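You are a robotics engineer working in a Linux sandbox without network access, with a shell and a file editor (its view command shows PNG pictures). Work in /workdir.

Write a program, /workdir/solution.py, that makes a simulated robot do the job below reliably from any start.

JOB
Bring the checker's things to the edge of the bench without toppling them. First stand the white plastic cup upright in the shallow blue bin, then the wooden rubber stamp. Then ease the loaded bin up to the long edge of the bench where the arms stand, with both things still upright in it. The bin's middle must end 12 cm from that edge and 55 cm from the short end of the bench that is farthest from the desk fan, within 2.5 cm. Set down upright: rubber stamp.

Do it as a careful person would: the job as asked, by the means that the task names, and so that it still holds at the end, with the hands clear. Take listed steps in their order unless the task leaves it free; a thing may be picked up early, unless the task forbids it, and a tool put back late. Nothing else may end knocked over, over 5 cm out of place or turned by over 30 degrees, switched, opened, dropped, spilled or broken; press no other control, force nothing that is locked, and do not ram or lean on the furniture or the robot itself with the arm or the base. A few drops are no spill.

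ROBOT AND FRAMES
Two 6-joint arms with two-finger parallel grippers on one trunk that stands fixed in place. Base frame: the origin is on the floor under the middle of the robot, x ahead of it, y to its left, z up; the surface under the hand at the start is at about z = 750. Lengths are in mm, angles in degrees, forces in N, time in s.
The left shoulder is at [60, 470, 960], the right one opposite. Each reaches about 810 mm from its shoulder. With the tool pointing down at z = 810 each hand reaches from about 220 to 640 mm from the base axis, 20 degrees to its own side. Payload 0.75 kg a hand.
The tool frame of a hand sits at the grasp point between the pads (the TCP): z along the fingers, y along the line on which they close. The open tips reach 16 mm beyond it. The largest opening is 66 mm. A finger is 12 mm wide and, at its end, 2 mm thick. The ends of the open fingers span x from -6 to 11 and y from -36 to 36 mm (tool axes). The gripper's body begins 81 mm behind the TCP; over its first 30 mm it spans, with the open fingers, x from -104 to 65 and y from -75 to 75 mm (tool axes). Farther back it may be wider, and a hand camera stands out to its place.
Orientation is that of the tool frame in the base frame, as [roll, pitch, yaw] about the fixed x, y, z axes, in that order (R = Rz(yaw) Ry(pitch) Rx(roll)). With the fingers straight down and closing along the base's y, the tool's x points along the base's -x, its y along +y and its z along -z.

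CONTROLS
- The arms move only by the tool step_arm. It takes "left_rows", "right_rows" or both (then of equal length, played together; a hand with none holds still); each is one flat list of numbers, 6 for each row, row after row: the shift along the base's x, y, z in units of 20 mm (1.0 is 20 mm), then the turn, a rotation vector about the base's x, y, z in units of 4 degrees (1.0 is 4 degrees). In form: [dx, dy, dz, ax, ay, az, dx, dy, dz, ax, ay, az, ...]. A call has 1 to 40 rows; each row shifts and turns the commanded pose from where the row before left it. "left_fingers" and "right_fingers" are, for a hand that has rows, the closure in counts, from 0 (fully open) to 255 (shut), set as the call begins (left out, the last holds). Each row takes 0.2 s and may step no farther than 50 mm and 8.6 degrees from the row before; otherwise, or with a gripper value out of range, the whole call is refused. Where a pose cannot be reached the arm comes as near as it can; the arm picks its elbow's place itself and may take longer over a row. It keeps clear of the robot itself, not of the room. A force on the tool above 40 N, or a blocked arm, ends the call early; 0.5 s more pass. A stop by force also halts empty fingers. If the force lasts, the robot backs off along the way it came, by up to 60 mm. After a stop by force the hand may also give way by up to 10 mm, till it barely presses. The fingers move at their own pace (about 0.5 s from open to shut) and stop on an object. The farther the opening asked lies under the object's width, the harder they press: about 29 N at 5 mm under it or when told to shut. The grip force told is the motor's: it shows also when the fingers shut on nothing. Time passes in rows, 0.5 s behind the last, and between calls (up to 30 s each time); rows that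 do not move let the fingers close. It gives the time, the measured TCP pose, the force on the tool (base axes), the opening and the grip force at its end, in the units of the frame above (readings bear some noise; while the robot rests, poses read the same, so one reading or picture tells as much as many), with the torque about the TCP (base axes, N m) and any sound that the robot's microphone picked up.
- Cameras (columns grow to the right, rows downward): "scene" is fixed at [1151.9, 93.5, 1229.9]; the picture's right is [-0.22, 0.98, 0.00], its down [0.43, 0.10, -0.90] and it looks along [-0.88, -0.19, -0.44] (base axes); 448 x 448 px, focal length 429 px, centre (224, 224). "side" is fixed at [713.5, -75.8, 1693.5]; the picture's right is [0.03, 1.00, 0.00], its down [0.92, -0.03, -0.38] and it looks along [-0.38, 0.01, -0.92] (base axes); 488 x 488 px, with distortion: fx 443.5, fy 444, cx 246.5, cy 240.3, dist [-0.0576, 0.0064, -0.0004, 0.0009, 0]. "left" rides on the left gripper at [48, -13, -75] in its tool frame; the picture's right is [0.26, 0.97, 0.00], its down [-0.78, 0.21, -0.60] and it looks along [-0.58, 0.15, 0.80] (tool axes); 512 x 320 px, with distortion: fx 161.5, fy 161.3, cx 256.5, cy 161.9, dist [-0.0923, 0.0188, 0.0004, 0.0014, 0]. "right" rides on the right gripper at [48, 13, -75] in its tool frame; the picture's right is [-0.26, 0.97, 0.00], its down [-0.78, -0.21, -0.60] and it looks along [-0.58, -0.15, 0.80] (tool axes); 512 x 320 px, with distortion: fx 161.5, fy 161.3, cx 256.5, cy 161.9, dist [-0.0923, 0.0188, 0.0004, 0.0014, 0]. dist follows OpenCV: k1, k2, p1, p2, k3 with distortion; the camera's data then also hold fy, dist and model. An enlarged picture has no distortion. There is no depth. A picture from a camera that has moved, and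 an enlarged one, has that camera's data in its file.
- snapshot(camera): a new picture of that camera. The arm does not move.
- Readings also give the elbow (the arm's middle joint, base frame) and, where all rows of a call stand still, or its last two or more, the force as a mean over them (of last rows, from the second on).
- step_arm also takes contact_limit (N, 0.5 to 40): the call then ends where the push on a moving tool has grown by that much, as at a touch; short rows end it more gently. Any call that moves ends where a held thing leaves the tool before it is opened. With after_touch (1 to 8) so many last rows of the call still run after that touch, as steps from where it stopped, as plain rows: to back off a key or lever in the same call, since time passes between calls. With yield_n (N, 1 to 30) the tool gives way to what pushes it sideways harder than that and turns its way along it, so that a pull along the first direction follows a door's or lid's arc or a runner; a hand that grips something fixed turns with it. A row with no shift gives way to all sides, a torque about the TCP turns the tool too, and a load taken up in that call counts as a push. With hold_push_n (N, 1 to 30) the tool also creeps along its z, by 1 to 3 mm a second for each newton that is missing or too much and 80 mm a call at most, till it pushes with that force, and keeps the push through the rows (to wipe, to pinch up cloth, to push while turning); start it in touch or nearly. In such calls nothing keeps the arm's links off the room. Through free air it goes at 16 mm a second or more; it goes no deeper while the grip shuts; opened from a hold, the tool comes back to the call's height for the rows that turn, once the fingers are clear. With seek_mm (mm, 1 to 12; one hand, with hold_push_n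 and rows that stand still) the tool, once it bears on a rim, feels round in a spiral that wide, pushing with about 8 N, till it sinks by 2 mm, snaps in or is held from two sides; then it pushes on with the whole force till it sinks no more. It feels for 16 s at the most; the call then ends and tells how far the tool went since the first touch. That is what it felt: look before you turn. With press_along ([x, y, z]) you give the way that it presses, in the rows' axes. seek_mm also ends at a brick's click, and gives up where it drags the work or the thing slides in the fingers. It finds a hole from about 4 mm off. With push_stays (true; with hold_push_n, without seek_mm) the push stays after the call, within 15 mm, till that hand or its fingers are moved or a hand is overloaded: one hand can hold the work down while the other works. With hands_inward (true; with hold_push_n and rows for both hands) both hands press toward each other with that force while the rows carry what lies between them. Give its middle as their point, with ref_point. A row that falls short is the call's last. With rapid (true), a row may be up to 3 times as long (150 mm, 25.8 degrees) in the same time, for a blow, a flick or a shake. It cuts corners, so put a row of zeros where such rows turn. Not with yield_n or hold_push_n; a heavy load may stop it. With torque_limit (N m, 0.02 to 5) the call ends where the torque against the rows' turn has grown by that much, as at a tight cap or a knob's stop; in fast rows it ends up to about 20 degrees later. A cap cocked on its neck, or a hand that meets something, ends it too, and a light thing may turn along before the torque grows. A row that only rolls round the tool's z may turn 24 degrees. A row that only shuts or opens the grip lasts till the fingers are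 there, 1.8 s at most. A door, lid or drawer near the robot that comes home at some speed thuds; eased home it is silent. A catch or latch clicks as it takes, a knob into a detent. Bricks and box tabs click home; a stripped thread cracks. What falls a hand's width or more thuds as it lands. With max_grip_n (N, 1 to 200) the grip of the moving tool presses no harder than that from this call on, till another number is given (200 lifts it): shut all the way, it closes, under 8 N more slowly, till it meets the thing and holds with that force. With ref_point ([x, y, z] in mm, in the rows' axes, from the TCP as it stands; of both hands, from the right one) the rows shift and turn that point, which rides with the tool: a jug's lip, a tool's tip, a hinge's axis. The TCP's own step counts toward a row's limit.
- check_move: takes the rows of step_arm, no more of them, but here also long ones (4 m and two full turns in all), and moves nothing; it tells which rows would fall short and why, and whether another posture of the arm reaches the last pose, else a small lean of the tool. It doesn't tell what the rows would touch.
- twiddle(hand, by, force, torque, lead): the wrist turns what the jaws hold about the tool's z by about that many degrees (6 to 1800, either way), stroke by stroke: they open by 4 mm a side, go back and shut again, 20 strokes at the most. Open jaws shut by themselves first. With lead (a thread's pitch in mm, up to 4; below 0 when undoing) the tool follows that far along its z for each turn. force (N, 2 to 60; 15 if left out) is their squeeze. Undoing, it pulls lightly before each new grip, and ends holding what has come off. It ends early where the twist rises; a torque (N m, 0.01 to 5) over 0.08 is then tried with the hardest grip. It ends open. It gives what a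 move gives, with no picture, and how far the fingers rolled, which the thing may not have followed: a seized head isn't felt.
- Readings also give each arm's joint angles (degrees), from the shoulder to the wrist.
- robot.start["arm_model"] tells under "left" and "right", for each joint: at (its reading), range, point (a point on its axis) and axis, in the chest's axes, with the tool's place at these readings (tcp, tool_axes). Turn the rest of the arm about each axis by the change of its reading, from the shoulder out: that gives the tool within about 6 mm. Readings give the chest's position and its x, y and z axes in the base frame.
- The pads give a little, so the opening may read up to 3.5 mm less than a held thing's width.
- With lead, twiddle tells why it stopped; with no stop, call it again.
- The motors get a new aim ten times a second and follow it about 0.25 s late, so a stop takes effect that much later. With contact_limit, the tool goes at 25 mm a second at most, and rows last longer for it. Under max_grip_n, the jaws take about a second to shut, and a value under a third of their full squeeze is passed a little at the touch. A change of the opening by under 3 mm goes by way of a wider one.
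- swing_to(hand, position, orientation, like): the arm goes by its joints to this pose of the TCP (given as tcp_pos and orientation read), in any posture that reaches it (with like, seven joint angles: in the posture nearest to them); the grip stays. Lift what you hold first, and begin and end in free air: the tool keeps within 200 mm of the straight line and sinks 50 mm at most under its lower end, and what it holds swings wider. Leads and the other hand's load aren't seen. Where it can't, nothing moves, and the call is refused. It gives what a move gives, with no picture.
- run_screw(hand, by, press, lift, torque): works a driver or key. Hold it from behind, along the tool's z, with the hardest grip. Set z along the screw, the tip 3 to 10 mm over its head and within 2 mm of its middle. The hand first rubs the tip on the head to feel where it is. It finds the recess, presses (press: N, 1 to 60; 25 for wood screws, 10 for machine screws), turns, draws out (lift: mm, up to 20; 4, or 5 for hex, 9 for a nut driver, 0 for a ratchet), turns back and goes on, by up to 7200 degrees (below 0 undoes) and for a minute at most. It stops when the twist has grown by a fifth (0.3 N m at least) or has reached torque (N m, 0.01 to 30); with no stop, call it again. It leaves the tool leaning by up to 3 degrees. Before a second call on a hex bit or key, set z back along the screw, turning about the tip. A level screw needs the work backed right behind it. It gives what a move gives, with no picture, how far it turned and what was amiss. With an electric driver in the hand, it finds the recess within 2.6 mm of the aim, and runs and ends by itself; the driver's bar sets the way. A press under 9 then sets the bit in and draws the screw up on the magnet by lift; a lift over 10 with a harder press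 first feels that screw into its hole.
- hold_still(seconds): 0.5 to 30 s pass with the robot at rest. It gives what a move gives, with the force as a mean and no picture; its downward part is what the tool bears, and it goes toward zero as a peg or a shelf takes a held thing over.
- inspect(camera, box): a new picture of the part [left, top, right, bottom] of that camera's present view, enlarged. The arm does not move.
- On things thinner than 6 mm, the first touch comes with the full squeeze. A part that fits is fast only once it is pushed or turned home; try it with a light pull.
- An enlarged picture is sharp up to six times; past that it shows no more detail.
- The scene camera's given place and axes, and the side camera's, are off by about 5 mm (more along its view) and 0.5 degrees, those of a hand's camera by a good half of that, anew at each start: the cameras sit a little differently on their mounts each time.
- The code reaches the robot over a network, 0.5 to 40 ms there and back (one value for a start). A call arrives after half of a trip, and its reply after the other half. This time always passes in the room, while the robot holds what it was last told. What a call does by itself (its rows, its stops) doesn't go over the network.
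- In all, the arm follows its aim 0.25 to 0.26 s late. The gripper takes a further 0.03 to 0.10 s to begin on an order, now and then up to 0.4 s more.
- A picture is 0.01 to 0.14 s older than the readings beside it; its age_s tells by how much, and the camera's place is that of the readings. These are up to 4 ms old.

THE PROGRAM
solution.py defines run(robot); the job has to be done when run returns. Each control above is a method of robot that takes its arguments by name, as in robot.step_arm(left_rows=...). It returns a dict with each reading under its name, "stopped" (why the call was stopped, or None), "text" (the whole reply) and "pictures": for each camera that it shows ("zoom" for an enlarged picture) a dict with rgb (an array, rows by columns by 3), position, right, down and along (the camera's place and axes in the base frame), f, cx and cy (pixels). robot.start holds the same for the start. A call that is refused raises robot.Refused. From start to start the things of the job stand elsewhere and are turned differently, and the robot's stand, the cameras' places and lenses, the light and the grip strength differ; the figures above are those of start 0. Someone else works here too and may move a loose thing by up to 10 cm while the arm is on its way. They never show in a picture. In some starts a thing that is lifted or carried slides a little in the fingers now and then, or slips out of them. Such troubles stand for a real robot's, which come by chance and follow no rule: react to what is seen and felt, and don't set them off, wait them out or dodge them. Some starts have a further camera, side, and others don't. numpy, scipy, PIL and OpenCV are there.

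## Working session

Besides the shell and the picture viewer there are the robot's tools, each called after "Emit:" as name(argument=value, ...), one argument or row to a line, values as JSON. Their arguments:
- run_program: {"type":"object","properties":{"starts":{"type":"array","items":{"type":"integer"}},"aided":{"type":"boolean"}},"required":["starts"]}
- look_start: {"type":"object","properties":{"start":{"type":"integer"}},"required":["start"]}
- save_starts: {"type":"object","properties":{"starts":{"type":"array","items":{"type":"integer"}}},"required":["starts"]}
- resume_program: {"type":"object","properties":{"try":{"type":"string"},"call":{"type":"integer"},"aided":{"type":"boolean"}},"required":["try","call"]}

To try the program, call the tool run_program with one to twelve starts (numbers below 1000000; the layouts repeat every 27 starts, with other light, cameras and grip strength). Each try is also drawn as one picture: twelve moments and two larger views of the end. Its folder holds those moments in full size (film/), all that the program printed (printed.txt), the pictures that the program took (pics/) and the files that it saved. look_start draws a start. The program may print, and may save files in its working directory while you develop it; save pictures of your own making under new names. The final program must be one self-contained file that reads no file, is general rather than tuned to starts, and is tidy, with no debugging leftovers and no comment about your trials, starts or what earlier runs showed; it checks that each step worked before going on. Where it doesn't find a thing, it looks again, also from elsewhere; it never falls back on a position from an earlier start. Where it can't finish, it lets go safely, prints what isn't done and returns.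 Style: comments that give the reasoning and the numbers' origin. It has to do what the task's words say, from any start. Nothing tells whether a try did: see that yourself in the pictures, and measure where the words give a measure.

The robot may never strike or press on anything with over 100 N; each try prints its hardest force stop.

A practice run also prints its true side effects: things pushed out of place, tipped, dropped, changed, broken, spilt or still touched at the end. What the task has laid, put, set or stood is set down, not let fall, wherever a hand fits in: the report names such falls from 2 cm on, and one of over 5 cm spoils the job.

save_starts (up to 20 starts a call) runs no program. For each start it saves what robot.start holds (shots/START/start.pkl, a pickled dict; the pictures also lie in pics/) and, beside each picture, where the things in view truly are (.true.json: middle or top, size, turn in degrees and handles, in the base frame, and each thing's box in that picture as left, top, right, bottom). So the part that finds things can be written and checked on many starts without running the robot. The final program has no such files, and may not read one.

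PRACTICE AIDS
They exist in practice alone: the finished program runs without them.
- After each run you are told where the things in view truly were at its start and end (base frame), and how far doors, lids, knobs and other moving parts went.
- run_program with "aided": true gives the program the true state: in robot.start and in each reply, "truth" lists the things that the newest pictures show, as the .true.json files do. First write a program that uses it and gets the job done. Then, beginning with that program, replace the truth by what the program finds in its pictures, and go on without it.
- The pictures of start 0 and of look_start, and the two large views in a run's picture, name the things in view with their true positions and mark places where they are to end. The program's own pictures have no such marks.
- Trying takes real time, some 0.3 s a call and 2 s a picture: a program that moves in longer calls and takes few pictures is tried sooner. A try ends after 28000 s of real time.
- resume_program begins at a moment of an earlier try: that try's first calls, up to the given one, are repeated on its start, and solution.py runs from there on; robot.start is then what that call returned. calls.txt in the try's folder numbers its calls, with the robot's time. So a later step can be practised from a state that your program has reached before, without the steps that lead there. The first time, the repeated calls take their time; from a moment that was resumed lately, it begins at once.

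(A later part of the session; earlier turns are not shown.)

```bash
cd /workdir && cat src/p1_views.py src/p2_map.py src/p3_things.py
```

```text
import collections
import copy
import itertools

import cv2
import numpy as np
from scipy import optimize, spatial
from scipy.spatial.transform import Rotation

BENCH_Z = 750.0
UP = np.array([0.0, 0.0, 1.0])


def unit(v):
    return v / np.linalg.norm(v, axis=-1, keepdims=True)


def turn(rotvec):
    return Rotation.from_rotvec(rotvec).as_matrix()


def rotvec_of(matrix):
    return Rotation.from_matrix(matrix).as_rotvec()


def inverse(R, p):
    return R.T, -R.T @ p


def disc(radius):
    return cv2.getStructuringElement(cv2.MORPH_ELLIPSE, (2 * radius + 1, 2 * radius + 1))


def opened(mask, radius):
    return cv2.morphologyEx(mask.astype(np.uint8), cv2.MORPH_OPEN, disc(radius)) > 0


def grown(mask, radius):
    return cv2.dilate(mask.astype(np.uint8), disc(radius)) > 0


def large(mask, pixels):
    """The mask's patches of at least that size."""
    _, labels, stats, _ = cv2.connectedComponentsWithStats(mask.astype(np.uint8))
    return mask & (stats[:, cv2.CC_STAT_AREA] >= pixels)[labels]


def sample(image, uv):
    """Bilinear values of an image at pixel places of any array shape."""
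    flat = uv.reshape(-1, 2).astype(np.float32)
    count = len(flat)
    # cv2.remap takes maps of under 32767 columns, so the list is folded.
    folded = np.pad(flat, ((0, -count % 1024), (0, 0))).reshape(-1, 1024, 2)
    out = cv2.remap(image, folded, None, cv2.INTER_LINEAR, borderMode=cv2.BORDER_REPLICATE)
    return out.reshape((-1,) + image.shape[2:])[:count].reshape(uv.shape[:-1] + image.shape[2:])


class View:
    """A picture, the pose that was read for its camera (C0, R0) and the true one (C, R)."""

    def __init__(self, picture, camera, white=(0.0, 0.0)):
        self.camera = camera
        self.rgb = np.ascontiguousarray(picture["rgb"])
        self.f = np.array([picture["f"], picture.get("fy", picture["f"])], float)
        # The given centre counts from a pixel's corner, OpenCV from its middle.
        self.centre = np.array([picture["cx"], picture["cy"]], float) - 0.5
        self.dist = np.array(picture.get("dist", np.zeros(5)), float)
        u, _, vt = np.linalg.svd(np.array([picture[k] for k in ("right", "down", "along")], float).T)
        self.C0, self.R0 = np.array(picture["position"], float), u @ vt
        self.C, self.R = self.C0.copy(), self.R0.copy()
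        # How far the read pose may be off (mm, degrees): a hand's by its joints, a fixed camera's by its mount.
        self.doubt = (6.0, 3.0 if camera in ("left", "right") else 0.5)
        self.joints = self.bin = None
        self.size = np.array(self.rgb.shape[1::-1])
        self.level = np.percentile(self.rgb.max(2), 85) + 1.0
        self.balance(white)

    def balance(self, white):
        """Takes the camera's colour cast out, and marks the black robot and the blue bin."""
        rgb = cv2.GaussianBlur(self.rgb.astype(np.float32), (0, 0), 0.6)
        log = np.log(rgb + 8)
        # Redness and yellowness are log ratios of the channels, 0 for white; light is 1 for the lit cloth.
        red, yellow = log[..., 0] - log[..., 1] - white[0], log[..., 1] - log[..., 2] - white[1]
        light = rgb.max(2) / self.level
        self.white, self.tints, self.likeness = white, (red, yellow, light), {}
        blue = opened((red + yellow < -0.9) & (light > 0.25), 2)
        # The robot is big; small dark patches are print or shade.
        dark = large(opened((light < 0.36) & (red + yellow < 0.28), 3) & ~blue, 900)
        self.clear = ~grown(dark, 1)
        self.cloth = ~grown(dark | opened(blue, 7), 2)
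        self.by_bin = np.zeros(light.shape, np.uint8)
        for patch in cv2.findContours(grown(large(blue, 900), 20).astype(np.uint8), cv2.RETR_EXTERNAL, cv2.CHAIN_APPROX_SIMPLE)[0]:
            cv2.fillConvexPoly(self.by_bin, cv2.convexHull(patch), 1)
        self.by_bin = cv2.erode(self.by_bin, disc(23))

    def hide(self, lumps):
        """Counts as unseen what lies within the outlines of these convex lumps of points."""
        mask = np.zeros(self.clear.shape, np.uint8)
        for lump in lumps:
            lump = lump[(lump - self.C) @ self.R[:, 2] > 10]
            if len(lump):
                cv2.fillConvexPoly(mask, cv2.convexHull(np.rint(self.project(lump)).astype(np.int32)), 1)
        self.clear = self.clear & ~grown(mask, 1)

    def project(self, points):
        local = (np.asarray(points, float) - self.C) @ self.R
        xy = np.clip(local[..., :2] / np.maximum(local[..., 2:], 1e-3), -4, 4)
        x, y = xy[..., 0], xy[..., 1]
        k1, k2, p1, p2, k3 = self.dist
        r2 = x * x + y * y
        gain = 1 + r2 * (k1 + r2 * (k2 + r2 * k3))
        bent = np.stack([x * gain + 2 * p1 * x * y + p2 * (r2 + 2 * x * x),
                         y * gain + 2 * p2 * x * y + p1 * (r2 + 2 * y * y)], -1)
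        return bent * self.f + self.centre

    def rays(self, uv):
        """Unit rays in the camera's own axes."""
        K = np.array([[self.f[0], 0, self.centre[0]], [0, self.f[1], self.centre[1]], [0, 0, 1]])
        xy = cv2.undistortPoints(np.asarray(uv, float).reshape(-1, 1, 2), K, self.dist).reshape(-1, 2)
        return unit(np.c_[xy, np.ones(len(xy))])

    def at_height(self, uv, z):
        rays = self.rays(uv) @ self.R.T
        return self.C + rays * ((z - self.C[2]) / rays[:, 2:])

    def inside(self, uv, margin=0):
        return ((uv >= margin) & (uv <= self.size - 1 - margin)).all(-1)

    def shows(self, uv, mask):
        index = np.clip(np.rint(uv), 0, self.size - 1).astype(int)
        return self.inside(uv) & mask[index[..., 1], index[..., 0]]


# The plan is a picture of the bench top from straight above: rows along x, columns along y.
CELL = 2.0
PLAN_ORIGIN = np.array([100.0, -1000.0])
PLAN_SHAPE = (400, 1000)
PATCH = 10


def plan_points(z=BENCH_Z):
    rows, columns = np.indices(PLAN_SHAPE)
    return np.dstack([PLAN_ORIGIN[0] + CELL * rows, PLAN_ORIGIN[1] + CELL * columns, np.full(PLAN_SHAPE, z)])


def plan_to_base(cells):
    cells = np.asarray(cells, float).reshape(-1, 2)
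    return np.c_[PLAN_ORIGIN + CELL * cells[:, ::-1], np.full(len(cells), BENCH_Z)]


class Plan:
    """A view laid flat on the bench top."""
    POINTS = plan_points()

    def __init__(self, view):
        uv = view.project(self.POINTS).astype(np.float32)
        steps = [np.linalg.norm(np.gradient(uv, axis=axis), axis=2) for axis in (0, 1)]
        self.sharpness = np.minimum(*steps) / CELL
        self.valid = view.shows(uv, view.cloth) & (self.sharpness > 1 / 7)
        self.rgb = cv2.remap(view.rgb, uv, None, cv2.INTER_LINEAR).astype(np.float32)
        weight = self.valid.astype(np.float32)[..., None]
        mean = cv2.blur(self.rgb * weight, (25, 25)) / (cv2.blur(weight, (25, 25))[..., None] + 1e-3)
        self.detail = cv2.GaussianBlur((self.rgb / (mean + 10) - mean / (mean + 10)) * weight, (0, 0), 0.8)


def match_plans(a, b, reach, most=150):
    """Places on plan a and the same places on plan b, sought up to `reach` mm apart."""
    span = int(reach / CELL)
    usable = cv2.blur((a.valid & b.valid).astype(np.float32), (2 * PATCH + 1,) * 2) > 0.9
    border = PATCH + span
    usable[:border] = usable[-border:] = usable[:, :border] = usable[:, -border:] = False
    corners = cv2.goodFeaturesToTrack(a.detail[..., 1], most, 0.01, 9, mask=usable.astype(np.uint8), blockSize=9)
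    here, there = [], []
    for u, v in ([] if corners is None else corners.reshape(-1, 2).astype(int)):
        patch = a.detail[v - PATCH:v + PATCH + 1, u - PATCH:u + PATCH + 1]
        window = b.detail[v - border:v + border + 1, u - border:u + border + 1]
        score = cv2.matchTemplate(window, patch, cv2.TM_CCOEFF_NORMED)
        _, best, _, (i, j) = cv2.minMaxLoc(score)
        if best > 0.6 and 0 < i < 2 * span and 0 < j < 2 * span:
            here.append((u, v))
            there.append((u - span + i + peak_offset(score[j, i - 1:i + 2]),
                          v - span + j + peak_offset(score[j - 1:j + 2, i])))
    if len(here) < 10:
        return np.zeros((0, 3)), np.zeros((0, 3))
    here, there = np.array(here, float), np.array(there)
    _, good = cv2.findHomography(here, there, cv2.RANSAC, 1.2)
    good = np.zeros(len(here), bool) if good is None or good.sum() < 10 else good.ravel() > 0
    return plan_to_base(here[good]), plan_to_base(there[good])


def peak_offset(three):
    bend = three[0] - 2 * three[1] + three[2]
    return 0.5 * (three[0] - three[2]) / bend if bend < 0 else 0.0


def ground_and_slope(view, rays):
    """Where camera rays meet the bench, the slope of that by the camera's shift and turn, and its blur."""
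    d = rays @ view.R.T
    arm = d * ((BENCH_Z - view.C[2]) / d[:, 2:])
    by_shift = np.eye(3)[:2] - (d[:, :2] / d[:, 2:])[:, :, None] * UP
    by_turn = np.cross(arm[:, None, :], by_shift)
    blur = np.linalg.norm(arm, axis=1) / view.f[0] * rays[:, 2] / np.sqrt(np.abs(d[:, 2]))
    return (view.C + arm)[:, :2], np.concatenate([by_shift, by_turn], 2), blur


def adjust(views, ties):
    """Bundle adjustment of the views' poses on the flat bench."""
    slot = {id(view): slice(6 * k, 6 * k + 6) for k, view in enumerate(views)}
    for step in range(12):
        normal, pull = np.zeros((6 * len(views),) * 2), np.zeros(6 * len(views))
        for view in views:
            own = slot[id(view)]
            trust = np.repeat([view.doubt[0], np.radians(view.doubt[1])], 3) ** -2.0
            normal[own, own] += np.diag(trust)
            pull[own] -= trust * np.r_[view.C - view.C0, rotvec_of(view.R @ view.R0.T)]
        for a, rays_a, b, rays_b in ties:
            place, slope, blur = ground_and_slope(a, rays_a)
            slopes = [(a, slope)]
            if b is None:
                other = rays_b[:, :2]
            else:
                other, slope, blur_b = ground_and_slope(b, rays_b)
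                slopes.append((b, -slope))
                blur = np.hypot(blur, blur_b)
            miss = place - other
            for view, slope in slopes:
                # A miss counts relative to the cameras' height, or shrinking the whole scene would pay.
                slope[:, :, 2] -= miss / ((view.C[2] - BENCH_Z) * len(slopes))
            sigma = 0.3 + 0.25 * blur
            weight = sigma ** -2 / (1 + (miss ** 2).sum(1) / (sigma * max(1.5, 20 / 2 ** step)) ** 2)
            for view, slope in slopes:
                pull[slot[id(view)]] -= np.einsum("n,nij,ni->j", weight, slope, miss)
                for second, second_slope in slopes:
                    normal[slot[id(view)], slot[id(second)]] += np.einsum("n,nij,nik->jk", weight, slope, second_slope)
        change = np.linalg.solve(normal, pull)
        for view in views:
            shift, twist = change[slot[id(view)]].reshape(2, 3)
            view.C, view.R = view.C + shift, turn(twist) @ view.R


def rays_to(view, points):
    return unit(points - view.C) @ view.R


def tie_views(views, reach, same_camera=False):
    plans = [Plan(view) for view in views]
    ties = []
    for (a, plan_a), (b, plan_b) in itertools.combinations(zip(views, plans), 2):
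        if same_camera and a.camera != b.camera:
            continue
        here, there = match_plans(plan_a, plan_b, reach, 80)
        if len(here):
            ties.append((a, rays_to(a, here), b, rays_to(b, there)))
    adjust(views, ties)
    return ties


def lathe(profile, count=32):
    """Points on the rings (radius, height) of a turned body."""
    angle = np.linspace(0, 2 * np.pi, count, endpoint=False)
    return np.concatenate([np.c_[r * np.cos(angle), r * np.sin(angle), np.full(count, z)] for r, z in profile])


def slab(levels):
    """Points on the rounded rectangles (length in x, length in y, corner radius, height) of a box."""
    points = []
    for x, y, r, z in levels:
        for a in np.radians(np.arange(0, 360, 18) + 9):
            c, s = np.cos(a), np.sin(a)
            points.append([np.sign(c) * (x / 2 - r) + r * c, np.sign(s) * (y / 2 - r) + r * s, z])
    return np.array(points)


def ramp(x, low, high):
    return np.clip((x - low) / (high - low), 0, 1)


class Shape:
    """A thing's convex parts (origin: middle of its foot), its colour test and the ways it can rest."""

    def __init__(self, name, parts, colour, rests):
        self.name, self.parts, self.colour, self.rests = name, parts, colour, rests
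        self.points = np.concatenate(parts)
        self.faces = [np.unique(spatial.ConvexHull(part).equations.round(6), axis=0) for part in parts]
        self.middle = (self.points.min(0) + self.points.max(0)) / 2

    def resting(self, lean, yaw, xy, floor):
        R = turn(UP * yaw) @ turn(np.radians(lean))
        p = np.r_[xy - (R @ self.middle)[:2], floor - (self.points @ R.T)[:, 2].min()]
        return Thing(self, R, p)


class Thing:
    """A shape at a pose, with how well the pictures bore it out (0 to 1)."""

    def __init__(self, shape, R, p, quality=0.0):
        self.shape, self.R, self.p, self.quality = shape, R, p, quality

    def placed(self, points):
        return np.asarray(points, float) @ self.R.T + self.p

    def local(self, points):
        return (points - self.p) @ self.R

    def moved(self, R, shift):
        return Thing(self.shape, R @ self.R, R @ self.p + shift, self.quality)

    @property
    def middle(self):
        return self.placed(self.shape.middle)

    @property
    def tilt(self):
        return np.degrees(np.arccos(np.clip(self.R[2, 2], -1, 1)))

    @property
    def lying(self):
        return bool(self.tilt > 45)

    @property
    def lowest(self):
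        return self.placed(self.shape.points)[:, 2].min()


def cup_colour(red, yellow, light, by_bin):
    """White, or tinted up to half as blue as the bin by the light that the bin throws back."""
    tint = np.clip(-red - yellow, 0, 0.75)
    return (ramp(np.abs(red + 0.35 * tint) / (1 + 2 * tint), 0.075, 0.035) * ramp(light, 0.22, 0.34)
            * ramp(np.abs(yellow + 0.65 * tint) / (1 + 2 * tint), 0.14, 0.08))


def stamp_colour(red, yellow, light, by_bin):
    """Yellower than the pink cloth. In the bin's blue light its shaded sides turn dark grey."""
    shaded = np.maximum(ramp(red + yellow, 0.0, 0.2), ramp(red + yellow, -0.9, -0.5) * ramp(light, 0.5, 0.4))
    return np.maximum(ramp(yellow, 0.09, 0.21) * ramp(red, 0.06, 0.14), by_bin * shaded)


def bin_colour(red, yellow, light, by_bin):
    """Deep blue, but only pale blue where the rim glints."""
    return (0.6 * ramp(red + yellow, -0.2, -0.5) + 0.4 * ramp(red + yellow, -0.5, -1.1)) * ramp(light, 0.05, 0.1)


CUP_TOP, CUP_RADIUS, CUP_TAPER = 100.0, 36.3, np.radians(4.3)
CUP = Shape("cup", [lathe([(26, 0), (29, 3), (CUP_RADIUS, CUP_TOP)])], cup_colour,
            [((0, 0, 0), 1), ((85.7, 0, 0), 12)])
KNOB_HEIGHT = 62.0
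STAMP = Shape("stamp", [slab([(54, 24, 2, 0), (58, 27, 2, 4), (58, 27, 2, 13.5), (55, 24, 2, 15)]),
                        lathe([(8, 15), (6.5, 32)], 16),
                        lathe([(6.5, 32), (10, 44), (13.8, 54), (15.2, KNOB_HEIGHT), (12.5, 69), (6, 75)], 24)],
              stamp_colour, [((0, 0, 0), -6), ((88, 0, 0), 16), ((0, 105, 0), 16)])
BIN_SIZE, BIN_TOP, BIN_LIP, BIN_FLOOR = np.array([210.0, 303.0]), 78.0, 14.0, 4.0
BIN = Shape("bin", [slab([(*BIN_SIZE, 18, 63), (*BIN_SIZE, 18, 76), (*BIN_SIZE - 4, 16, BIN_TOP)]),
                    slab([(182, 275, 14, 0), (192, 285, 14, 63)])], bin_colour, [((0, 0, 0), -12)])


def likeness(view, shape):
    """How much each pixel has the shape's colour (0 to 1)."""
    if shape not in view.likeness:
        view.likeness[shape] = shape.colour(*view.tints, view.by_bin).astype(np.float32)
    return view.likeness[shape]


def white_of(views):
    """The colour cast of a camera, from the cloth's white stripes."""
    ahead = (np.abs(Plan.POINTS[..., :2] - [470, 0]) < [170, 500]).all(-1)
    pixels = np.concatenate([plan.rgb[plan.valid & ahead] for plan in map(Plan, views)])
    pixels = pixels[(pixels.max(1) < 250) & (pixels.sum(1) > np.percentile(pixels.sum(1), 30))]
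    log = np.log(pixels + 8)
    red, yellow = log[:, 0] - log[:, 1], log[:, 1] - log[:, 2]
    white = np.percentile(red, 20)
    return np.array([white, np.median(yellow[np.abs(red - white) < 0.015])])


def white_on(cup, views):
    """The colour cast of a camera, from the white cup: unlike the stripes it is seldom overexposed."""
    tints = []
    for view in views:
        mask = np.zeros(view.clear.shape, np.uint8)
        cv2.fillConvexPoly(mask, cv2.convexHull(view.project(cup.placed(CUP.points)).astype(np.int32)), 1)
        mask = (cv2.erode(mask, disc(2)) > 0) & view.clear & (view.rgb.max(2) < 250)
        tints.append(np.c_[view.tints[0][mask], view.tints[1][mask]])
    tints = np.concatenate(tints)
    # The pink cloth shines on the cup, so the correction is held to 0.05 and is taken at two thirds.
    return views[0].white + (2 / 3 * np.clip(np.median(tints, 0), -0.075, 0.075) if len(tints) > 500 else 0)


def over_bin(bin_, points, margin=0.0):
    return (np.abs(bin_.local(points)[..., :2]) < BIN_SIZE / 2 + margin).all(-1)


def among(others, views):
    """Copies of the views that allow for other things: blind where the cup or the stamp shows, aware of the bin."""
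    views = [copy.copy(view) for view in views]
    for view, other in itertools.product(views, others):
        if other.shape is BIN:
            view.bin = other
        else:
            view.hide(other.placed(part) for part in other.shape.parts)
    return views


def behind_wall(points, view):
    """Whether a wall of the bin stands between the points and the camera."""
    bin_ = view.bin
    if bin_ is None:
        return np.zeros(points.shape[:-1], bool)
    rise = np.clip((bin_.p[2] + BIN_TOP - points[..., 2:]) / np.maximum(view.C[2] - points[..., 2:], 1), 0, 1)
    at_rim = points + rise * (view.C - points)
    within = over_bin(bin_, points, -BIN_LIP)
    crosses = over_bin(bin_, at_rim) | over_bin(bin_, (points + at_rim) / 2)
    return (rise[..., 0] > 0) & np.where(within, ~over_bin(bin_, at_rim, -BIN_LIP - 3), crosses)


def outline(thing, view):
    """Points of the thing that lie on its outline in this view, and the outward way from each."""
    parts = [thing.placed(part) for part in thing.shape.parts]
    ahead = unit(unit(np.concatenate(parts) - view.C).mean(0))
    across = unit(np.cross(ahead, [0.6, 0.8, 0.01]))
    axes = np.array([across, np.cross(ahead, across), ahead]).T

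    def flat(points):
        local = (points - view.C) @ axes
        return local[:, :2] / np.maximum(local[:, 2:], 1e-3)

    hulls = [part[cv2.convexHull(flat(part).astype(np.float32), returnPoints=False).ravel()] for part in parts]
    walls = [unit(np.cross(np.roll(hull, -1, 0) - view.C, hull - view.C)) for hull in hulls]
    spacing = max(np.ptp(thing.shape.points, axis=0).max() / 30, 2 * np.linalg.norm(thing.middle - view.C) / view.f[0])
    points, outward = [], []
    for hull, wall in zip(hulls, walls):
        edge = np.roll(hull, -1, 0) - hull
        lengths = np.linalg.norm(np.cross(edge, unit(hull - view.C)), axis=1)
        ends = np.cumsum(lengths)
        along = np.arange(spacing / 2, ends[-1], spacing)
        k = np.searchsorted(ends, along)
        spots = hull[k] + edge[k] * (1 - (ends[k] - along) / lengths[k])[:, None]
        free = np.ones(len(k), bool)
        for other in walls:
            if other is not wall:
                free &= ((spots - view.C) @ other.T).max(1) > 0.5
        points.append(spots[free])
        outward.append(wall[k][free])
    return np.concatenate(points), np.concatenate(outward)


def edge_profiles(thing, view, reach):
    """Samples the picture across the outline. Gives the points, their outward ways, the offsets (mm),
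    how much the thing seems to end at each offset, and whether that could be seen."""
    points, outward = outline(thing, view)
    pixel = np.linalg.norm(thing.middle - view.C) / view.f[0]
    step = max(0.4 * pixel, reach / 20)
    width = int(max(2.5, 2 * pixel) / step) + 1
    count = int(reach / step) + 1
    offsets = step * (np.arange(-count - width, count + width) + 0.5)
    uv = view.project(points[:, None] + offsets[:, None] * outward[:, None])

    def either_side(values):
        total = np.cumsum(np.pad(values, ((0, 0), (1, 0))), 1)
        means = (total[:, width:] - total[:, :-width]) / width
        return means[:, :-width], means[:, width:]

    seen = sum(either_side(~view.shows(uv, view.clear) | behind_wall(points, view)[:, None])) == 0
    inner, outer = either_side(sample(likeness(view, thing.shape), uv))
    contrast = inner - outer
    if thing.shape is CUP and reach <= 8:
        # Before a white stripe of the cloth the cup's edge shows in brightness alone.
        inner_light, outer_light = either_side(np.log(sample(view.rgb, uv)[..., 1] + 8.0))
        contrast += 0.8 * np.minimum(inner, outer) * ramp(np.abs(inner_light - outer_light), 0.03, 0.12)
    return points, outward, step * np.arange(-count, count + 1), contrast * seen, seen


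def fit(thing, views, reaches=(12, 8, 5, 3), give=None):
    """Moves the thing until its outline lies on the pictures' edges, which are sought nearer and nearer.

    The columns of give are the motions (shift of the middle, turn) by which it may well be off;
    by default it slides and turns on its floor."""
    first = thing
    if give is None:
        give = np.diag([20.0, 20.0, 0, 0, 0, 0.4])
    amounts = np.zeros(give.shape[1])
    for reach in reaches:
        slopes, misses, weights = [], [], []
        for view in views:
            points, outward, offsets, contrast, seen = edge_profiles(thing, view, reach)
            best = (contrast * (1 - 0.4 * (offsets / reach) ** 2)).argmax(1)
            rows = np.arange(len(best))
            strength = contrast[rows, best] * seen[rows, np.maximum(best - 1, 0)] * seen[rows, (best + 1) % len(offsets)]
            pixel = np.linalg.norm(points - view.C, axis=1) / view.f[0]
            slopes.append(np.c_[outward, np.cross(points - thing.middle, outward)] @ give)
            misses.append(offsets[best])
            # Neighbouring points err alike, so each counts as a fifth of a measurement of 1 mm and a pixel.
            weights.append(0.2 * ramp(strength, 0.25, 0.7) / (1 + pixel ** 2))
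        slopes, misses, weights = map(np.concatenate, (slopes, misses, weights))
        change = np.zeros_like(amounts)
        for scale in (1.0, 0.5, 0.3):
            robust = weights / (1 + ((misses - slopes @ change) / (scale * reach)) ** 2) ** 2
            change = np.linalg.solve((slopes.T * robust) @ slopes + np.eye(len(amounts)), slopes.T @ (robust * misses) - amounts)
        amounts += change
        shift, twist = (give @ amounts).reshape(2, 3)
        thing = first.moved(turn(twist), first.middle + shift - turn(twist) @ first.middle)
    thing.quality = quality(thing, views)
    return thing


def quality(thing, views):
    """The share of the outline that has the thing's colour inside it and another outside."""
    total = weight = 0.0
    for view in views:
        _, _, _, contrast, seen = edge_profiles(thing, view, 3 if thing.shape is BIN else 1.5)
        seen = seen.all(1)
        if len(seen):
            total += contrast.max(1)[seen].sum() / len(seen)
            weight += seen.mean()
    return total / max(weight, 0.4)


def floor_under(bin_, xy):
    return BENCH_Z + (BIN_FLOOR if bin_ is not None and over_bin(bin_, np.r_[xy, BENCH_Z], -BIN_LIP) else 0)


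def search(shape, views, low, high, tries=4):
    """The best fit of the shape, standing or lying, anywhere between the corners low and high."""
    cell = np.ptp(shape.points, axis=0).max() / 20
    pad = 14
    xs, ys = (np.arange(a - pad * cell, b + pad * cell, cell) for a, b in zip(low, high))
    heights = np.arange(8, 100, 16)
    grid = np.stack(np.meshgrid(xs, ys, BENCH_Z + heights, indexing="ij"), -1)
    votes, voters = np.zeros(grid.shape[:3], np.float32), np.zeros(grid.shape[:3], np.float32)
    for view in views:
        uv = view.project(grid)
        seen = view.shows(uv, view.clear) & ~behind_wall(grid, view)
        votes += seen * sample(likeness(view, shape), uv)
        voters += seen
    votes = (votes + 0.05) / (voters + 0.2)
    found = []
    for lean, yaws in shape.rests:
        yaws = np.linspace(0, np.pi if yaws < 0 else 2 * np.pi, abs(yaws), endpoint=False)
        scores = np.array([match_volume(votes, shape.resting(lean, yaw, np.zeros(2), 0), cell, heights) for yaw in yaws])
        scores = scores[:, pad:-pad, pad:-pad]
        for _ in range(tries):
            k, i, j = np.unravel_index(scores.argmax(), scores.shape)
            if scores[k, i, j] < 0.12:
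                break
            xy = np.array([xs[pad + i], ys[pad + j]])
            guess = shape.resting(lean, yaws[k], xy, floor_under(views[0].bin, xy))
            found.append(fit(guess, views, reaches=(4 * cell, 3 * cell, 2 * cell, 5, 3)))
            scores[:, max(i - 6, 0):i + 7, max(j - 6, 0):j + 7] = 0
    return sorted(found, key=lambda thing: -thing.quality)


def match_volume(votes, thing, cell, heights):
    """For each place, the mean vote inside the thing less half the mean vote round it."""
    span = np.arange(-14, 15) * cell
    grid = np.stack(np.meshgrid(span, span, heights, indexing="ij"), -1)
    depth = np.full(grid.shape[:3], np.inf)
    for faces in thing.shape.faces:
        depth = np.minimum(depth, (thing.local(grid) @ faces[:, :3].T + faces[:, 3]).max(-1))
    inside, around = depth < 0, (depth > cell) & (depth < 4 * cell)
    kernel = (inside / inside.sum() - 0.5 * around / around.sum()).astype(np.float32)
    return sum(cv2.filter2D(votes[..., k], -1, kernel[..., k]) for k in range(len(heights)))
```

```bash
cd /workdir && cat src/p4_arm.py src/p5_room.py src/p6_bench.py
```

```text
FULL_GAP = 66.0
TOOL_DOWN = np.diag([-1.0, 1.0, -1.0])
# Of the seven joint readings the third has no range: the arms have six joints.
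JOINTS = [0, 1, 3, 4, 5, 6]
# The sharp corner of each open fingertip in tool axes, as the hand cameras see it.
FINGERTIPS = np.array([[7.5, -33.7, 16.5], [7.5, 33.7, 16.5]])
ROW_SECONDS = 0.2
# From the point where the wrist's three axes meet to the TCP.
WRIST = 200.0


class Trouble(Exception):
    """A step did not work out."""


def wrapped(angle):
    return (angle + np.pi) % (2 * np.pi) - np.pi


def pointing(yaw, tilt=0.0):
    """The tool straight down, tilted forward about its closing line, then turned about the vertical (degrees)."""
    return turn(UP * np.radians(yaw)) @ turn([0, -np.radians(tilt), 0]) @ TOOL_DOWN


def yaw_of(R):
    """The tool's turn about the vertical, taken from its closing line."""
    return np.arctan2(-R[..., 0, 1], R[..., 1, 1])


class Arm:
    """One arm. Its readings are off by some degrees, so its true pose comes from a model taught by its camera."""

    def __init__(self, robot, name, readings):
        self.robot, self.name, self.readings = robot, name, readings
        model, chest = robot.start["arm_model"][name], np.array(robot.start["chest position"])
        axes = np.array(robot.start["chest axes"])
        self.points = chest + np.array(model["point"])[JOINTS] @ axes
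        self.axes = unit(np.array(model["axis"])[JOINTS] @ axes)
        self.zero = np.radians(model["at"])[JOINTS]
        self.limits = np.radians(model["range"])[JOINTS]
        self.tool = (np.array(model["tool_axes"]) @ axes).T, chest + np.array(model["tcp"]) @ axes
        self.shoulder = self.points[1]
        self.side = np.sign(self.shoulder[1])
        # The camera's mount in tool axes, as the robot's data give it.
        right, along = unit(np.array([0.256 * self.side, 0.967, 0])), np.array([-0.577, 0.153 * self.side, 0.803])
        along = unit(along - right * (along @ right))
        self.mount_R = np.array([right, np.cross(along, right), along]).T
        self.mount_p = np.array([48.3, -12.8 * self.side, -75.1])
        # Six joint offsets, then a shift and a turn of the whole arm.
        self.errors = np.zeros(12)
        self.sightings = []

    @property
    def joints(self):
        return np.radians(self.readings[self.name + "_joint angles"])[JOINTS]

    @property
    def gap(self):
        return self.readings[self.name + "_finger_gap"]

    def chain(self, joints):
        """Tool axes, TCP and Jacobian for each row of joint angles."""
        joints = np.atleast_2d(joints)
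        R, t = np.tile(np.eye(3), (len(joints), 1, 1)), np.zeros((len(joints), 3))
        points, axes = [], []
        for k in range(6):
            points.append(R @ self.points[k] + t)
            axes.append(R @ self.axes[k])
            R = R @ turn(np.outer(joints[:, k] - self.zero[k], self.axes[k]))
            t = points[-1] - R @ self.points[k]
        p = R @ self.tool[1] + t
        columns = [np.c_[np.cross(axis, p - point), axis] for point, axis in zip(points, axes)]
        return R @ self.tool[0], p, np.stack(columns, -1)

    def truly(self, joints):
        R, p, slope = self.chain(joints + self.errors[:6])
        whole = turn(self.errors[9:])
        return whole @ R, p @ whole.T + self.errors[6:9], slope

    @property
    def pose(self):
        R, p, _ = self.truly(self.joints)
        return R[0], p[0]

    @property
    def camera_pose(self):
        R, p = self.pose
        return R @ self.mount_R, p + R @ self.mount_p

    def hide_in(self, view):
        """Masks the gripper's body and the forearm in another camera's view; where lit, they are too grey to tell by colour."""
        R, p = self.pose
        ball = lathe([(25, -38), (45, 0), (25, 38)], 8)
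        wrist, elbow = p - WRIST * R[:, 2], np.array(self.readings[self.name + "_elbow"])
        body = np.array(list(itertools.product((-104, 65), (-75, 75), (-81, -135)))) @ R.T + p
        view.hide([body, np.r_[ball + p - 125 * R[:, 2], ball + wrist], np.r_[ball + wrist, ball + elbow]])

    def find_mount(self, views):
        """Corrects the camera's place on the gripper by where it sees the open fingertips."""
        # Only what rides with the camera stays black in all of its pictures.
        bright = np.max([view.rgb.max(2) / view.level for view in views], 0).astype(np.float32)
        soft = cv2.GaussianBlur(ramp(bright, 0.3, 0.55), (0, 0), 0.8)
        black = np.argwhere(opened(bright < 0.42, 1))[:, ::-1]
        eye = copy.copy(views[0])
        eye.R, eye.C = self.mount_R, self.mount_p
        seen = []
        for tip in FINGERTIPS:
            expected = eye.project(tip)
            way = eye.project(tip + [2, -np.sign(tip[1]), 2]) - expected
            near = black[np.linalg.norm(black - expected, axis=1) < 22]
            if not len(near):
                return
            corner = near[(near @ way).argmax()].astype(np.float32).reshape(1, 1, 2)
            seen.append(cv2.cornerSubPix(soft, corner, (4, 4), (-1, -1), (3, 30, 0.01)).ravel())
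        # Half a pixel of measuring error against 3 mm of mounting error.
        best = optimize.least_squares(lambda shift: np.r_[(eye.project(FINGERTIPS - shift) - seen).ravel() / 0.5, shift / 3],
                                      np.zeros(3))
        if best.cost < 10:
            self.mount_p = self.mount_p + best.x

    def learn(self, view):
        """Adds a picture whose true camera pose is known, and fits the errors to all such pictures."""
        self.sightings.append((view.joints, view.R, view.C))
        joints, camera_R, camera_p = map(np.array, zip(*self.sightings))
        seen_R = camera_R @ self.mount_R.T
        seen_p = camera_p - seen_R @ self.mount_p
        # A sighting is good to 1 mm and 0.2 degrees. The joints are off by 3 degrees, the map by 4 mm and half a degree.
        weights = np.tile(np.repeat([1.0, np.radians(0.2)], 3) ** -2, (len(joints), 1))
        # Sag and play vary with the posture, so the newest counts most.
        weights[-1] *= 8
        trust = np.repeat([np.radians(3), np.radians(3), 4.0, np.radians(0.5)], 3) ** -2
        for _ in range(4):
            R, p, slope = self.truly(joints)
            miss = np.c_[seen_p - p, rotvec_of(seen_R @ R.transpose(0, 2, 1))]
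            whole = np.tile(np.eye(6), (len(joints), 1, 1))
            whole[:, :3, 3:] = np.cross(p[:, None], np.eye(3))
            slope = np.concatenate([slope, whole], 2)
            self.errors += np.linalg.solve(np.einsum("nij,ni,nik->jk", slope, weights, slope) + np.diag(trust),
                                           np.einsum("nij,ni,ni->j", slope, weights, miss) - trust * self.errors)

    def stretch(self, R, p):
        """How far the wrist is from the shoulder with the tool at this pose."""
        return np.linalg.norm(p - WRIST * R[..., 2] - self.shoulder, axis=-1)

    def bearing(self, p):
        """The direction of a place from the shoulder, seen from above."""
        return np.arctan2(*(p - self.shoulder).T[1::-1])

    def heading(self, R, p):
        """The tool's yaw, counted so that it jumps only where the wrist's roll ends: facing its own shoulder."""
        return self.bearing(p) + wrapped(yaw_of(R) - self.bearing(p))

    def solve(self, R, p):
        """Joint readings that put the tool truly at each pose, and the degrees left to a joint's limit."""
        R, p = np.reshape(R, (-1, 3, 3)), np.reshape(p, (-1, 3))
        joints = np.tile(self.zero, (len(p), 1))
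        # The search begins from the start posture, swung and rolled toward the pose.
        swing = self.bearing(p) - self.bearing(self.tool[1])
        joints[:, 0] += swing * np.sign(self.axes[0, 2])
        joints[:, 5] += (yaw_of(R) - yaw_of(self.tool[0]) - swing) * np.sign(self.axes[5, 2])
        # A radian of turn weighs as much as the 200 mm from the wrist to the TCP.
        scale = np.repeat([1.0, 200.0], 3)
        for _ in range(25):
            now_R, now_p, slope = self.truly(joints)
            miss = np.c_[p - now_p, rotvec_of(R @ now_R.transpose(0, 2, 1))] * scale
            if np.abs(miss).max() < 0.05:
                break
            slope = slope * scale[:, None]
            normal = slope.transpose(0, 2, 1) @ slope + 100 * np.eye(6)
            step = np.linalg.solve(normal, slope.transpose(0, 2, 1) @ miss[..., None])[..., 0]
            joints += step / np.maximum(1, np.abs(step).max(1, keepdims=True) / 0.4)
        joints = wrapped(joints)
        spare = np.degrees(np.minimum(joints - self.limits[:, 0], self.limits[:, 1] - joints).min(1))
        return joints, np.where(np.abs(miss).max(1) < 1, spare, -np.inf)

    def rows_to(self, R, p, count):
        """Rows that start and end softly and take the tool straight to a true pose."""
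        (from_R, to_R), (from_p, to_p), _ = self.chain(np.r_[[self.joints], self.solve(R, p)[0]])
        spin = self.heading(to_R, to_p) - self.heading(from_R, from_p)
        lean = rotvec_of(turn(-spin * UP) @ to_R @ from_R.T)
        pace = np.minimum(np.minimum(np.arange(count), np.arange(count)[::-1]) + 1, 3)
        share = np.r_[0, np.cumsum(pace) / pace.sum()]
        way = turn(np.outer(share * spin, UP)) @ turn(np.outer(share, lean))
        turns = np.degrees(rotvec_of(way[1:] @ way[:-1].transpose(0, 2, 1)))
        return np.c_[np.outer(np.diff(share), to_p - from_p) / 20, turns / 4]

    def rows_needed(self, R, p, speed):
        now_R, now_p = self.pose
        spin = self.heading(R, p) - self.heading(now_R, now_p)
        angle = np.degrees(abs(spin) + np.linalg.norm(rotvec_of(turn(-spin * UP) @ R @ now_R.T)))
        # 6.5 degrees keeps a row under its limit of 8.6; the soft start and end add two rows.
        steady = max(np.linalg.norm(p - now_p) / (speed * ROW_SECONDS), angle / 6.5)
        return 1 if steady < 0.7 else int(min(steady + 3, 38))

    def step(self, **arguments):
        try:
            reply = self.robot.step_arm(**arguments)
        except self.robot.Refused as refusal:
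            raise Trouble(f"a move was refused: {refusal}") from refusal
        self.readings.update(reply)
        return reply["stopped"]

    def off(self, R, p):
        """How far the tool is from a pose: mm, with a degree counted as 1.5 mm (the length of a held thing)."""
        now_R, now_p = self.pose
        return max(np.linalg.norm(p - now_p), 1.5 * np.degrees(np.linalg.norm(rotvec_of(R @ now_R.T))))

    def move(self, R, p, speed=170, within=15.0, tries=4):
        """Goes straight to a true pose. The soft joints fall short, so it adds the rest till it is within reach."""
        for _ in range(tries):
            go_together({self: (R, p)}, speed)
            if self.off(R, p) < within:
                break

    def fingers(self, gap):
        counts = int(round(255 * (1 - gap / FULL_GAP)))
        self.step(**{self.name + "_rows": [0] * 24, self.name + "_fingers": counts})


def go_together(poses, speed=170):
    """One call that moves each arm to its pose. Two still rows at the end let the lagging joints arrive."""
    count = max(arm.rows_needed(R, p, speed) for arm, (R, p) in poses.items())
    rows = {arm.name + "_rows": arm.rows_to(R, p, count).ravel().tolist() + [0] * 12 for arm, (R, p) in poses.items()}
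    stopped = next(iter(poses)).step(**rows)
    if stopped:
        raise Trouble(f"a move was stopped: {stopped}")


class Mosaic:
    """The plans of the survey blended into one, each cell mostly from the views that show it sharpest."""

    def __init__(self, views):
        total = self.detail = self.light = 0
        for view in views:
            plan = Plan(view)
            weight = cv2.blur((plan.valid * plan.sharpness ** 3).astype(np.float32), (5, 5)) * plan.valid
            total = total + weight
            self.detail = self.detail + plan.detail * weight[..., None]
            self.light = self.light + np.log(plan.rgb.max(2) / np.float32(view.level) + 0.05) * weight
        self.valid = total > 0
        self.detail /= total[..., None] + 1e-9
        self.light /= total + 1e-9


class Room:
    """The robot's two arms and its cameras, all tied to one map of the bench."""

    def __init__(self, robot):
        self.robot = robot
        readings = dict(robot.start)
        self.arms = {name: Arm(robot, name, readings) for name in ("left", "right")}
        self.fixed = [name for name in robot.start["pictures"] if name not in self.arms]
        self.reference, self.mosaic = {}, None

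    def snapshot(self, camera):
        white = self.reference[camera].white if camera in self.reference else (0.0, 0.0)
        view = View(self.robot.snapshot(camera=camera)["pictures"][camera], camera, white)
        if camera in self.arms:
            view.joints = self.arms[camera].joints
        return view

    def both_to(self, x, y, z, yaw=0, tilt=0):
        go_together({arm: (pointing(arm.side * yaw, tilt), np.array([x, arm.side * y, z], float))
                     for arm in self.arms.values()})

    def survey(self, height):
        """Pictures the bench from above with both hands, and finds from the cloth's print where they truly were."""
        views = []
        for x, y in ((340, 160), (460, 200), (480, 430), (290, 400), (310, 600)):
            self.both_to(x, y, height)
            views += [self.snapshot(name) for name in self.arms]
        views += [self.snapshot(name) for name in self.fixed]
        # 24 mm is under half the cloth's stripe period; one hand's views err alike, so they are tied first.
        tie_views(views, 24, same_camera=True)
        tie_views(views, 24)
        tie_views(views, 8)
        self.mosaic = Mosaic(views)
        self.balance(views, white_of)
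        for camera, arm in self.arms.items():
            own = [view for view in views if view.camera == camera]
            arm.find_mount(own)
            arm.sightings = []
            for view in own:
                arm.learn(view)
        return views

    def balance(self, views, white_from):
        """Sets each camera's white, for these views and for all later ones."""
        for camera in list(self.arms) + self.fixed:
            own = [view for view in views if view.camera == camera]
            white = white_from(own)
            for view in own:
                view.balance(white)
            self.reference[camera] = own[-1]

    def picture(self, camera):
        """A new picture with its camera's true pose."""
        view, known = self.snapshot(camera), self.reference[camera]
        view.R, view.C = known.R, known.C
        if camera in self.fixed:
            for arm in self.arms.values():
                arm.hide_in(view)
        else:
            arm = self.arms[camera]
            view.R, view.C = view.R0, view.C0 = arm.camera_pose
            view.doubt = (3.0, 0.6)
            here, there = match_plans(Plan(view), self.mosaic, 14)
            if len(here) >= 20:
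                adjust([view], [(view, rays_to(view, here), None, there)])
                arm.learn(view)
        return view

    def pictures(self, *arms):
        """New pictures from these hands and from the fixed cameras."""
        return [self.picture(camera) for camera in [arm.name for arm in arms] + self.fixed]

    def from_both_hands(self, *pose):
        self.both_to(*pose)
        return [self.picture(camera) for camera in self.arms]


def fan_evidence(view):
    """How fan-like each place on the bench looks in this view (0 to 1).

    The fan is a white foot 170 mm across, with the pink cloth round it and blue blades 265 mm above it."""
    places = np.stack(np.meshgrid(np.arange(250, 1000, 15.0), np.arange(-1300, 1300, 15.0), BENCH_Z), -1).reshape(-1, 3)
    red, yellow, _ = view.tints

    def share(image, profile):
        uv = view.project(places[:, None] + lathe(profile, 12))
        seen = view.shows(uv, view.clear)
        return (sample(image.astype(np.float32), uv) * seen).sum(1) / np.maximum(seen.sum(1), 6 * len(profile))

    foot = share(likeness(view, CUP), [(40, 25), (65, 20)])
    cloth = share(ramp(red, 0.04, 0.1), [(110, 0), (135, 0)])
    blades = share(ramp(red + yellow, -0.12, -0.3), [(r, z) for r in (20, 50) for z in (205, 235, 265, 295)])
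    # The cloth is half pink, and wires and gaps leave a third of the head blue.
    return np.minimum(foot, np.minimum(cloth / 0.5, blades / 0.33))


def edge_points(mosaic, starts, outward):
    """Where the cloth gives way to the floor, going outward from each of these points in a lane 60 mm wide."""
    lane = np.outer(np.arange(700), outward)[:, None] + np.outer(np.arange(-30, 31, CELL), [-outward[1], outward[0]])
    points = []
    for start in starts:
        cells = (start + lane - PLAN_ORIGIN)[..., ::-1] / CELL
        # The median across the lane ignores the print; where most of the lane is unseen it is not a number.
        light = np.where(sample(mosaic.valid.astype(np.float32), cells) < 1, np.nan, sample(mosaic.light, cells))
        profile = np.sort(light, 1)[:, light.shape[1] // 2]
        # Pink and white are equally bright in their red. The floor is darker by 0.35 or more and,
        # unlike a dark thing on the bench, stays so for the next 160 mm.
        beyond = np.fmax.reduce(np.lib.stride_tricks.sliding_window_view(profile[18:], 160), 1)
        drops = np.flatnonzero(profile[:len(beyond)] - beyond > 0.22)
        if len(drops):
            # Shade on the cloth draws the drop out inward, so the edge is taken two thirds of the way down.
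            stretch = profile[drops[0]:drops[0] + 26]
            lower = stretch < (stretch[0] + 2 * np.nanmin(stretch)) / 3
            points.append(start + (drops[0] + lower.argmax() - 0.5) * outward)
    return np.reshape(points, (-1, 2))


def line_through(points, normals):
    """The line (outward normal, offset) with one of these normals that many points lie on, to within 4 mm."""
    offsets = np.array(normals) @ points.T
    agree = np.clip(1 - ((offsets[:, :, None] - offsets[:, None]) / 4) ** 2, 0, 1)
    support = agree.sum(2)
    if support.max(initial=0) < 4:
        raise Trouble("the bench's edge is not to be seen")
    k = support.max(1).argmax()
    # Tape along the edge can make a second line farther in, so of two strong lines the outer one counts.
    i = np.where(support[k] > 0.6 * support.max(), offsets[k], -np.inf).argmax()
    return normals[k], np.median(offsets[k, np.abs(offsets[k] - offsets[k, i]) < 6])


GOAL_FROM_EDGE, GOAL_FROM_END = 120.0, 550.0
# The robot's own table: its front edge and its top.
TABLE_X, TABLE_Z = 165.0, 838.0


def side_without_fan(room):
    """+1 if the fan stands at the bench's right end, -1 if at its left. Each hand looks out toward its own end."""
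    evidence = []
    for pose in ((340, 430, 1100, 58, 55), (330, 560, 1110, 52, 52), (380, 480, 1130, 40, 55), (300, 520, 1130, 70, 50)):
        evidence.append([fan_evidence(view) for view in room.from_both_hands(*pose)])
        # Averaged place by place, since chance likenesses do not line up from two viewpoints.
        left, right = np.mean(evidence, 0).max(1)
        if len(evidence) > 1 and max(left, right) > 0.45 and min(left, right) < 0.7 * max(left, right):
            return 1 if right > left else -1
    raise Trouble("the fan is not to be seen")


def find_goal(views, side):
    """Where the bin's middle is to end, from the bench's near edge and its end on the given side."""
    mosaic = Mosaic(views)
    # The robot faces the bench, to within 3 degrees, and the bench is square-cornered.
    points = edge_points(mosaic, [(450, y) for y in range(-570, 571, 30)], np.array([-1, 0]))
    normals = [-np.array([np.cos(a), np.sin(a)]) for a in np.radians(np.arange(-3, 3.01, 0.1))]
    near, edge = line_through(points[points[:, 0] > TABLE_X + 10], normals)
    outward = side * np.array([near[1], -near[0]])
    points = edge_points(mosaic, [(edge - depth) * near + 400 * outward for depth in range(45, 400, 30)], outward)
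    _, end = line_through(points, [outward])
    return (edge - GOAL_FROM_EDGE) * near + (end - GOAL_FROM_END) * outward
```

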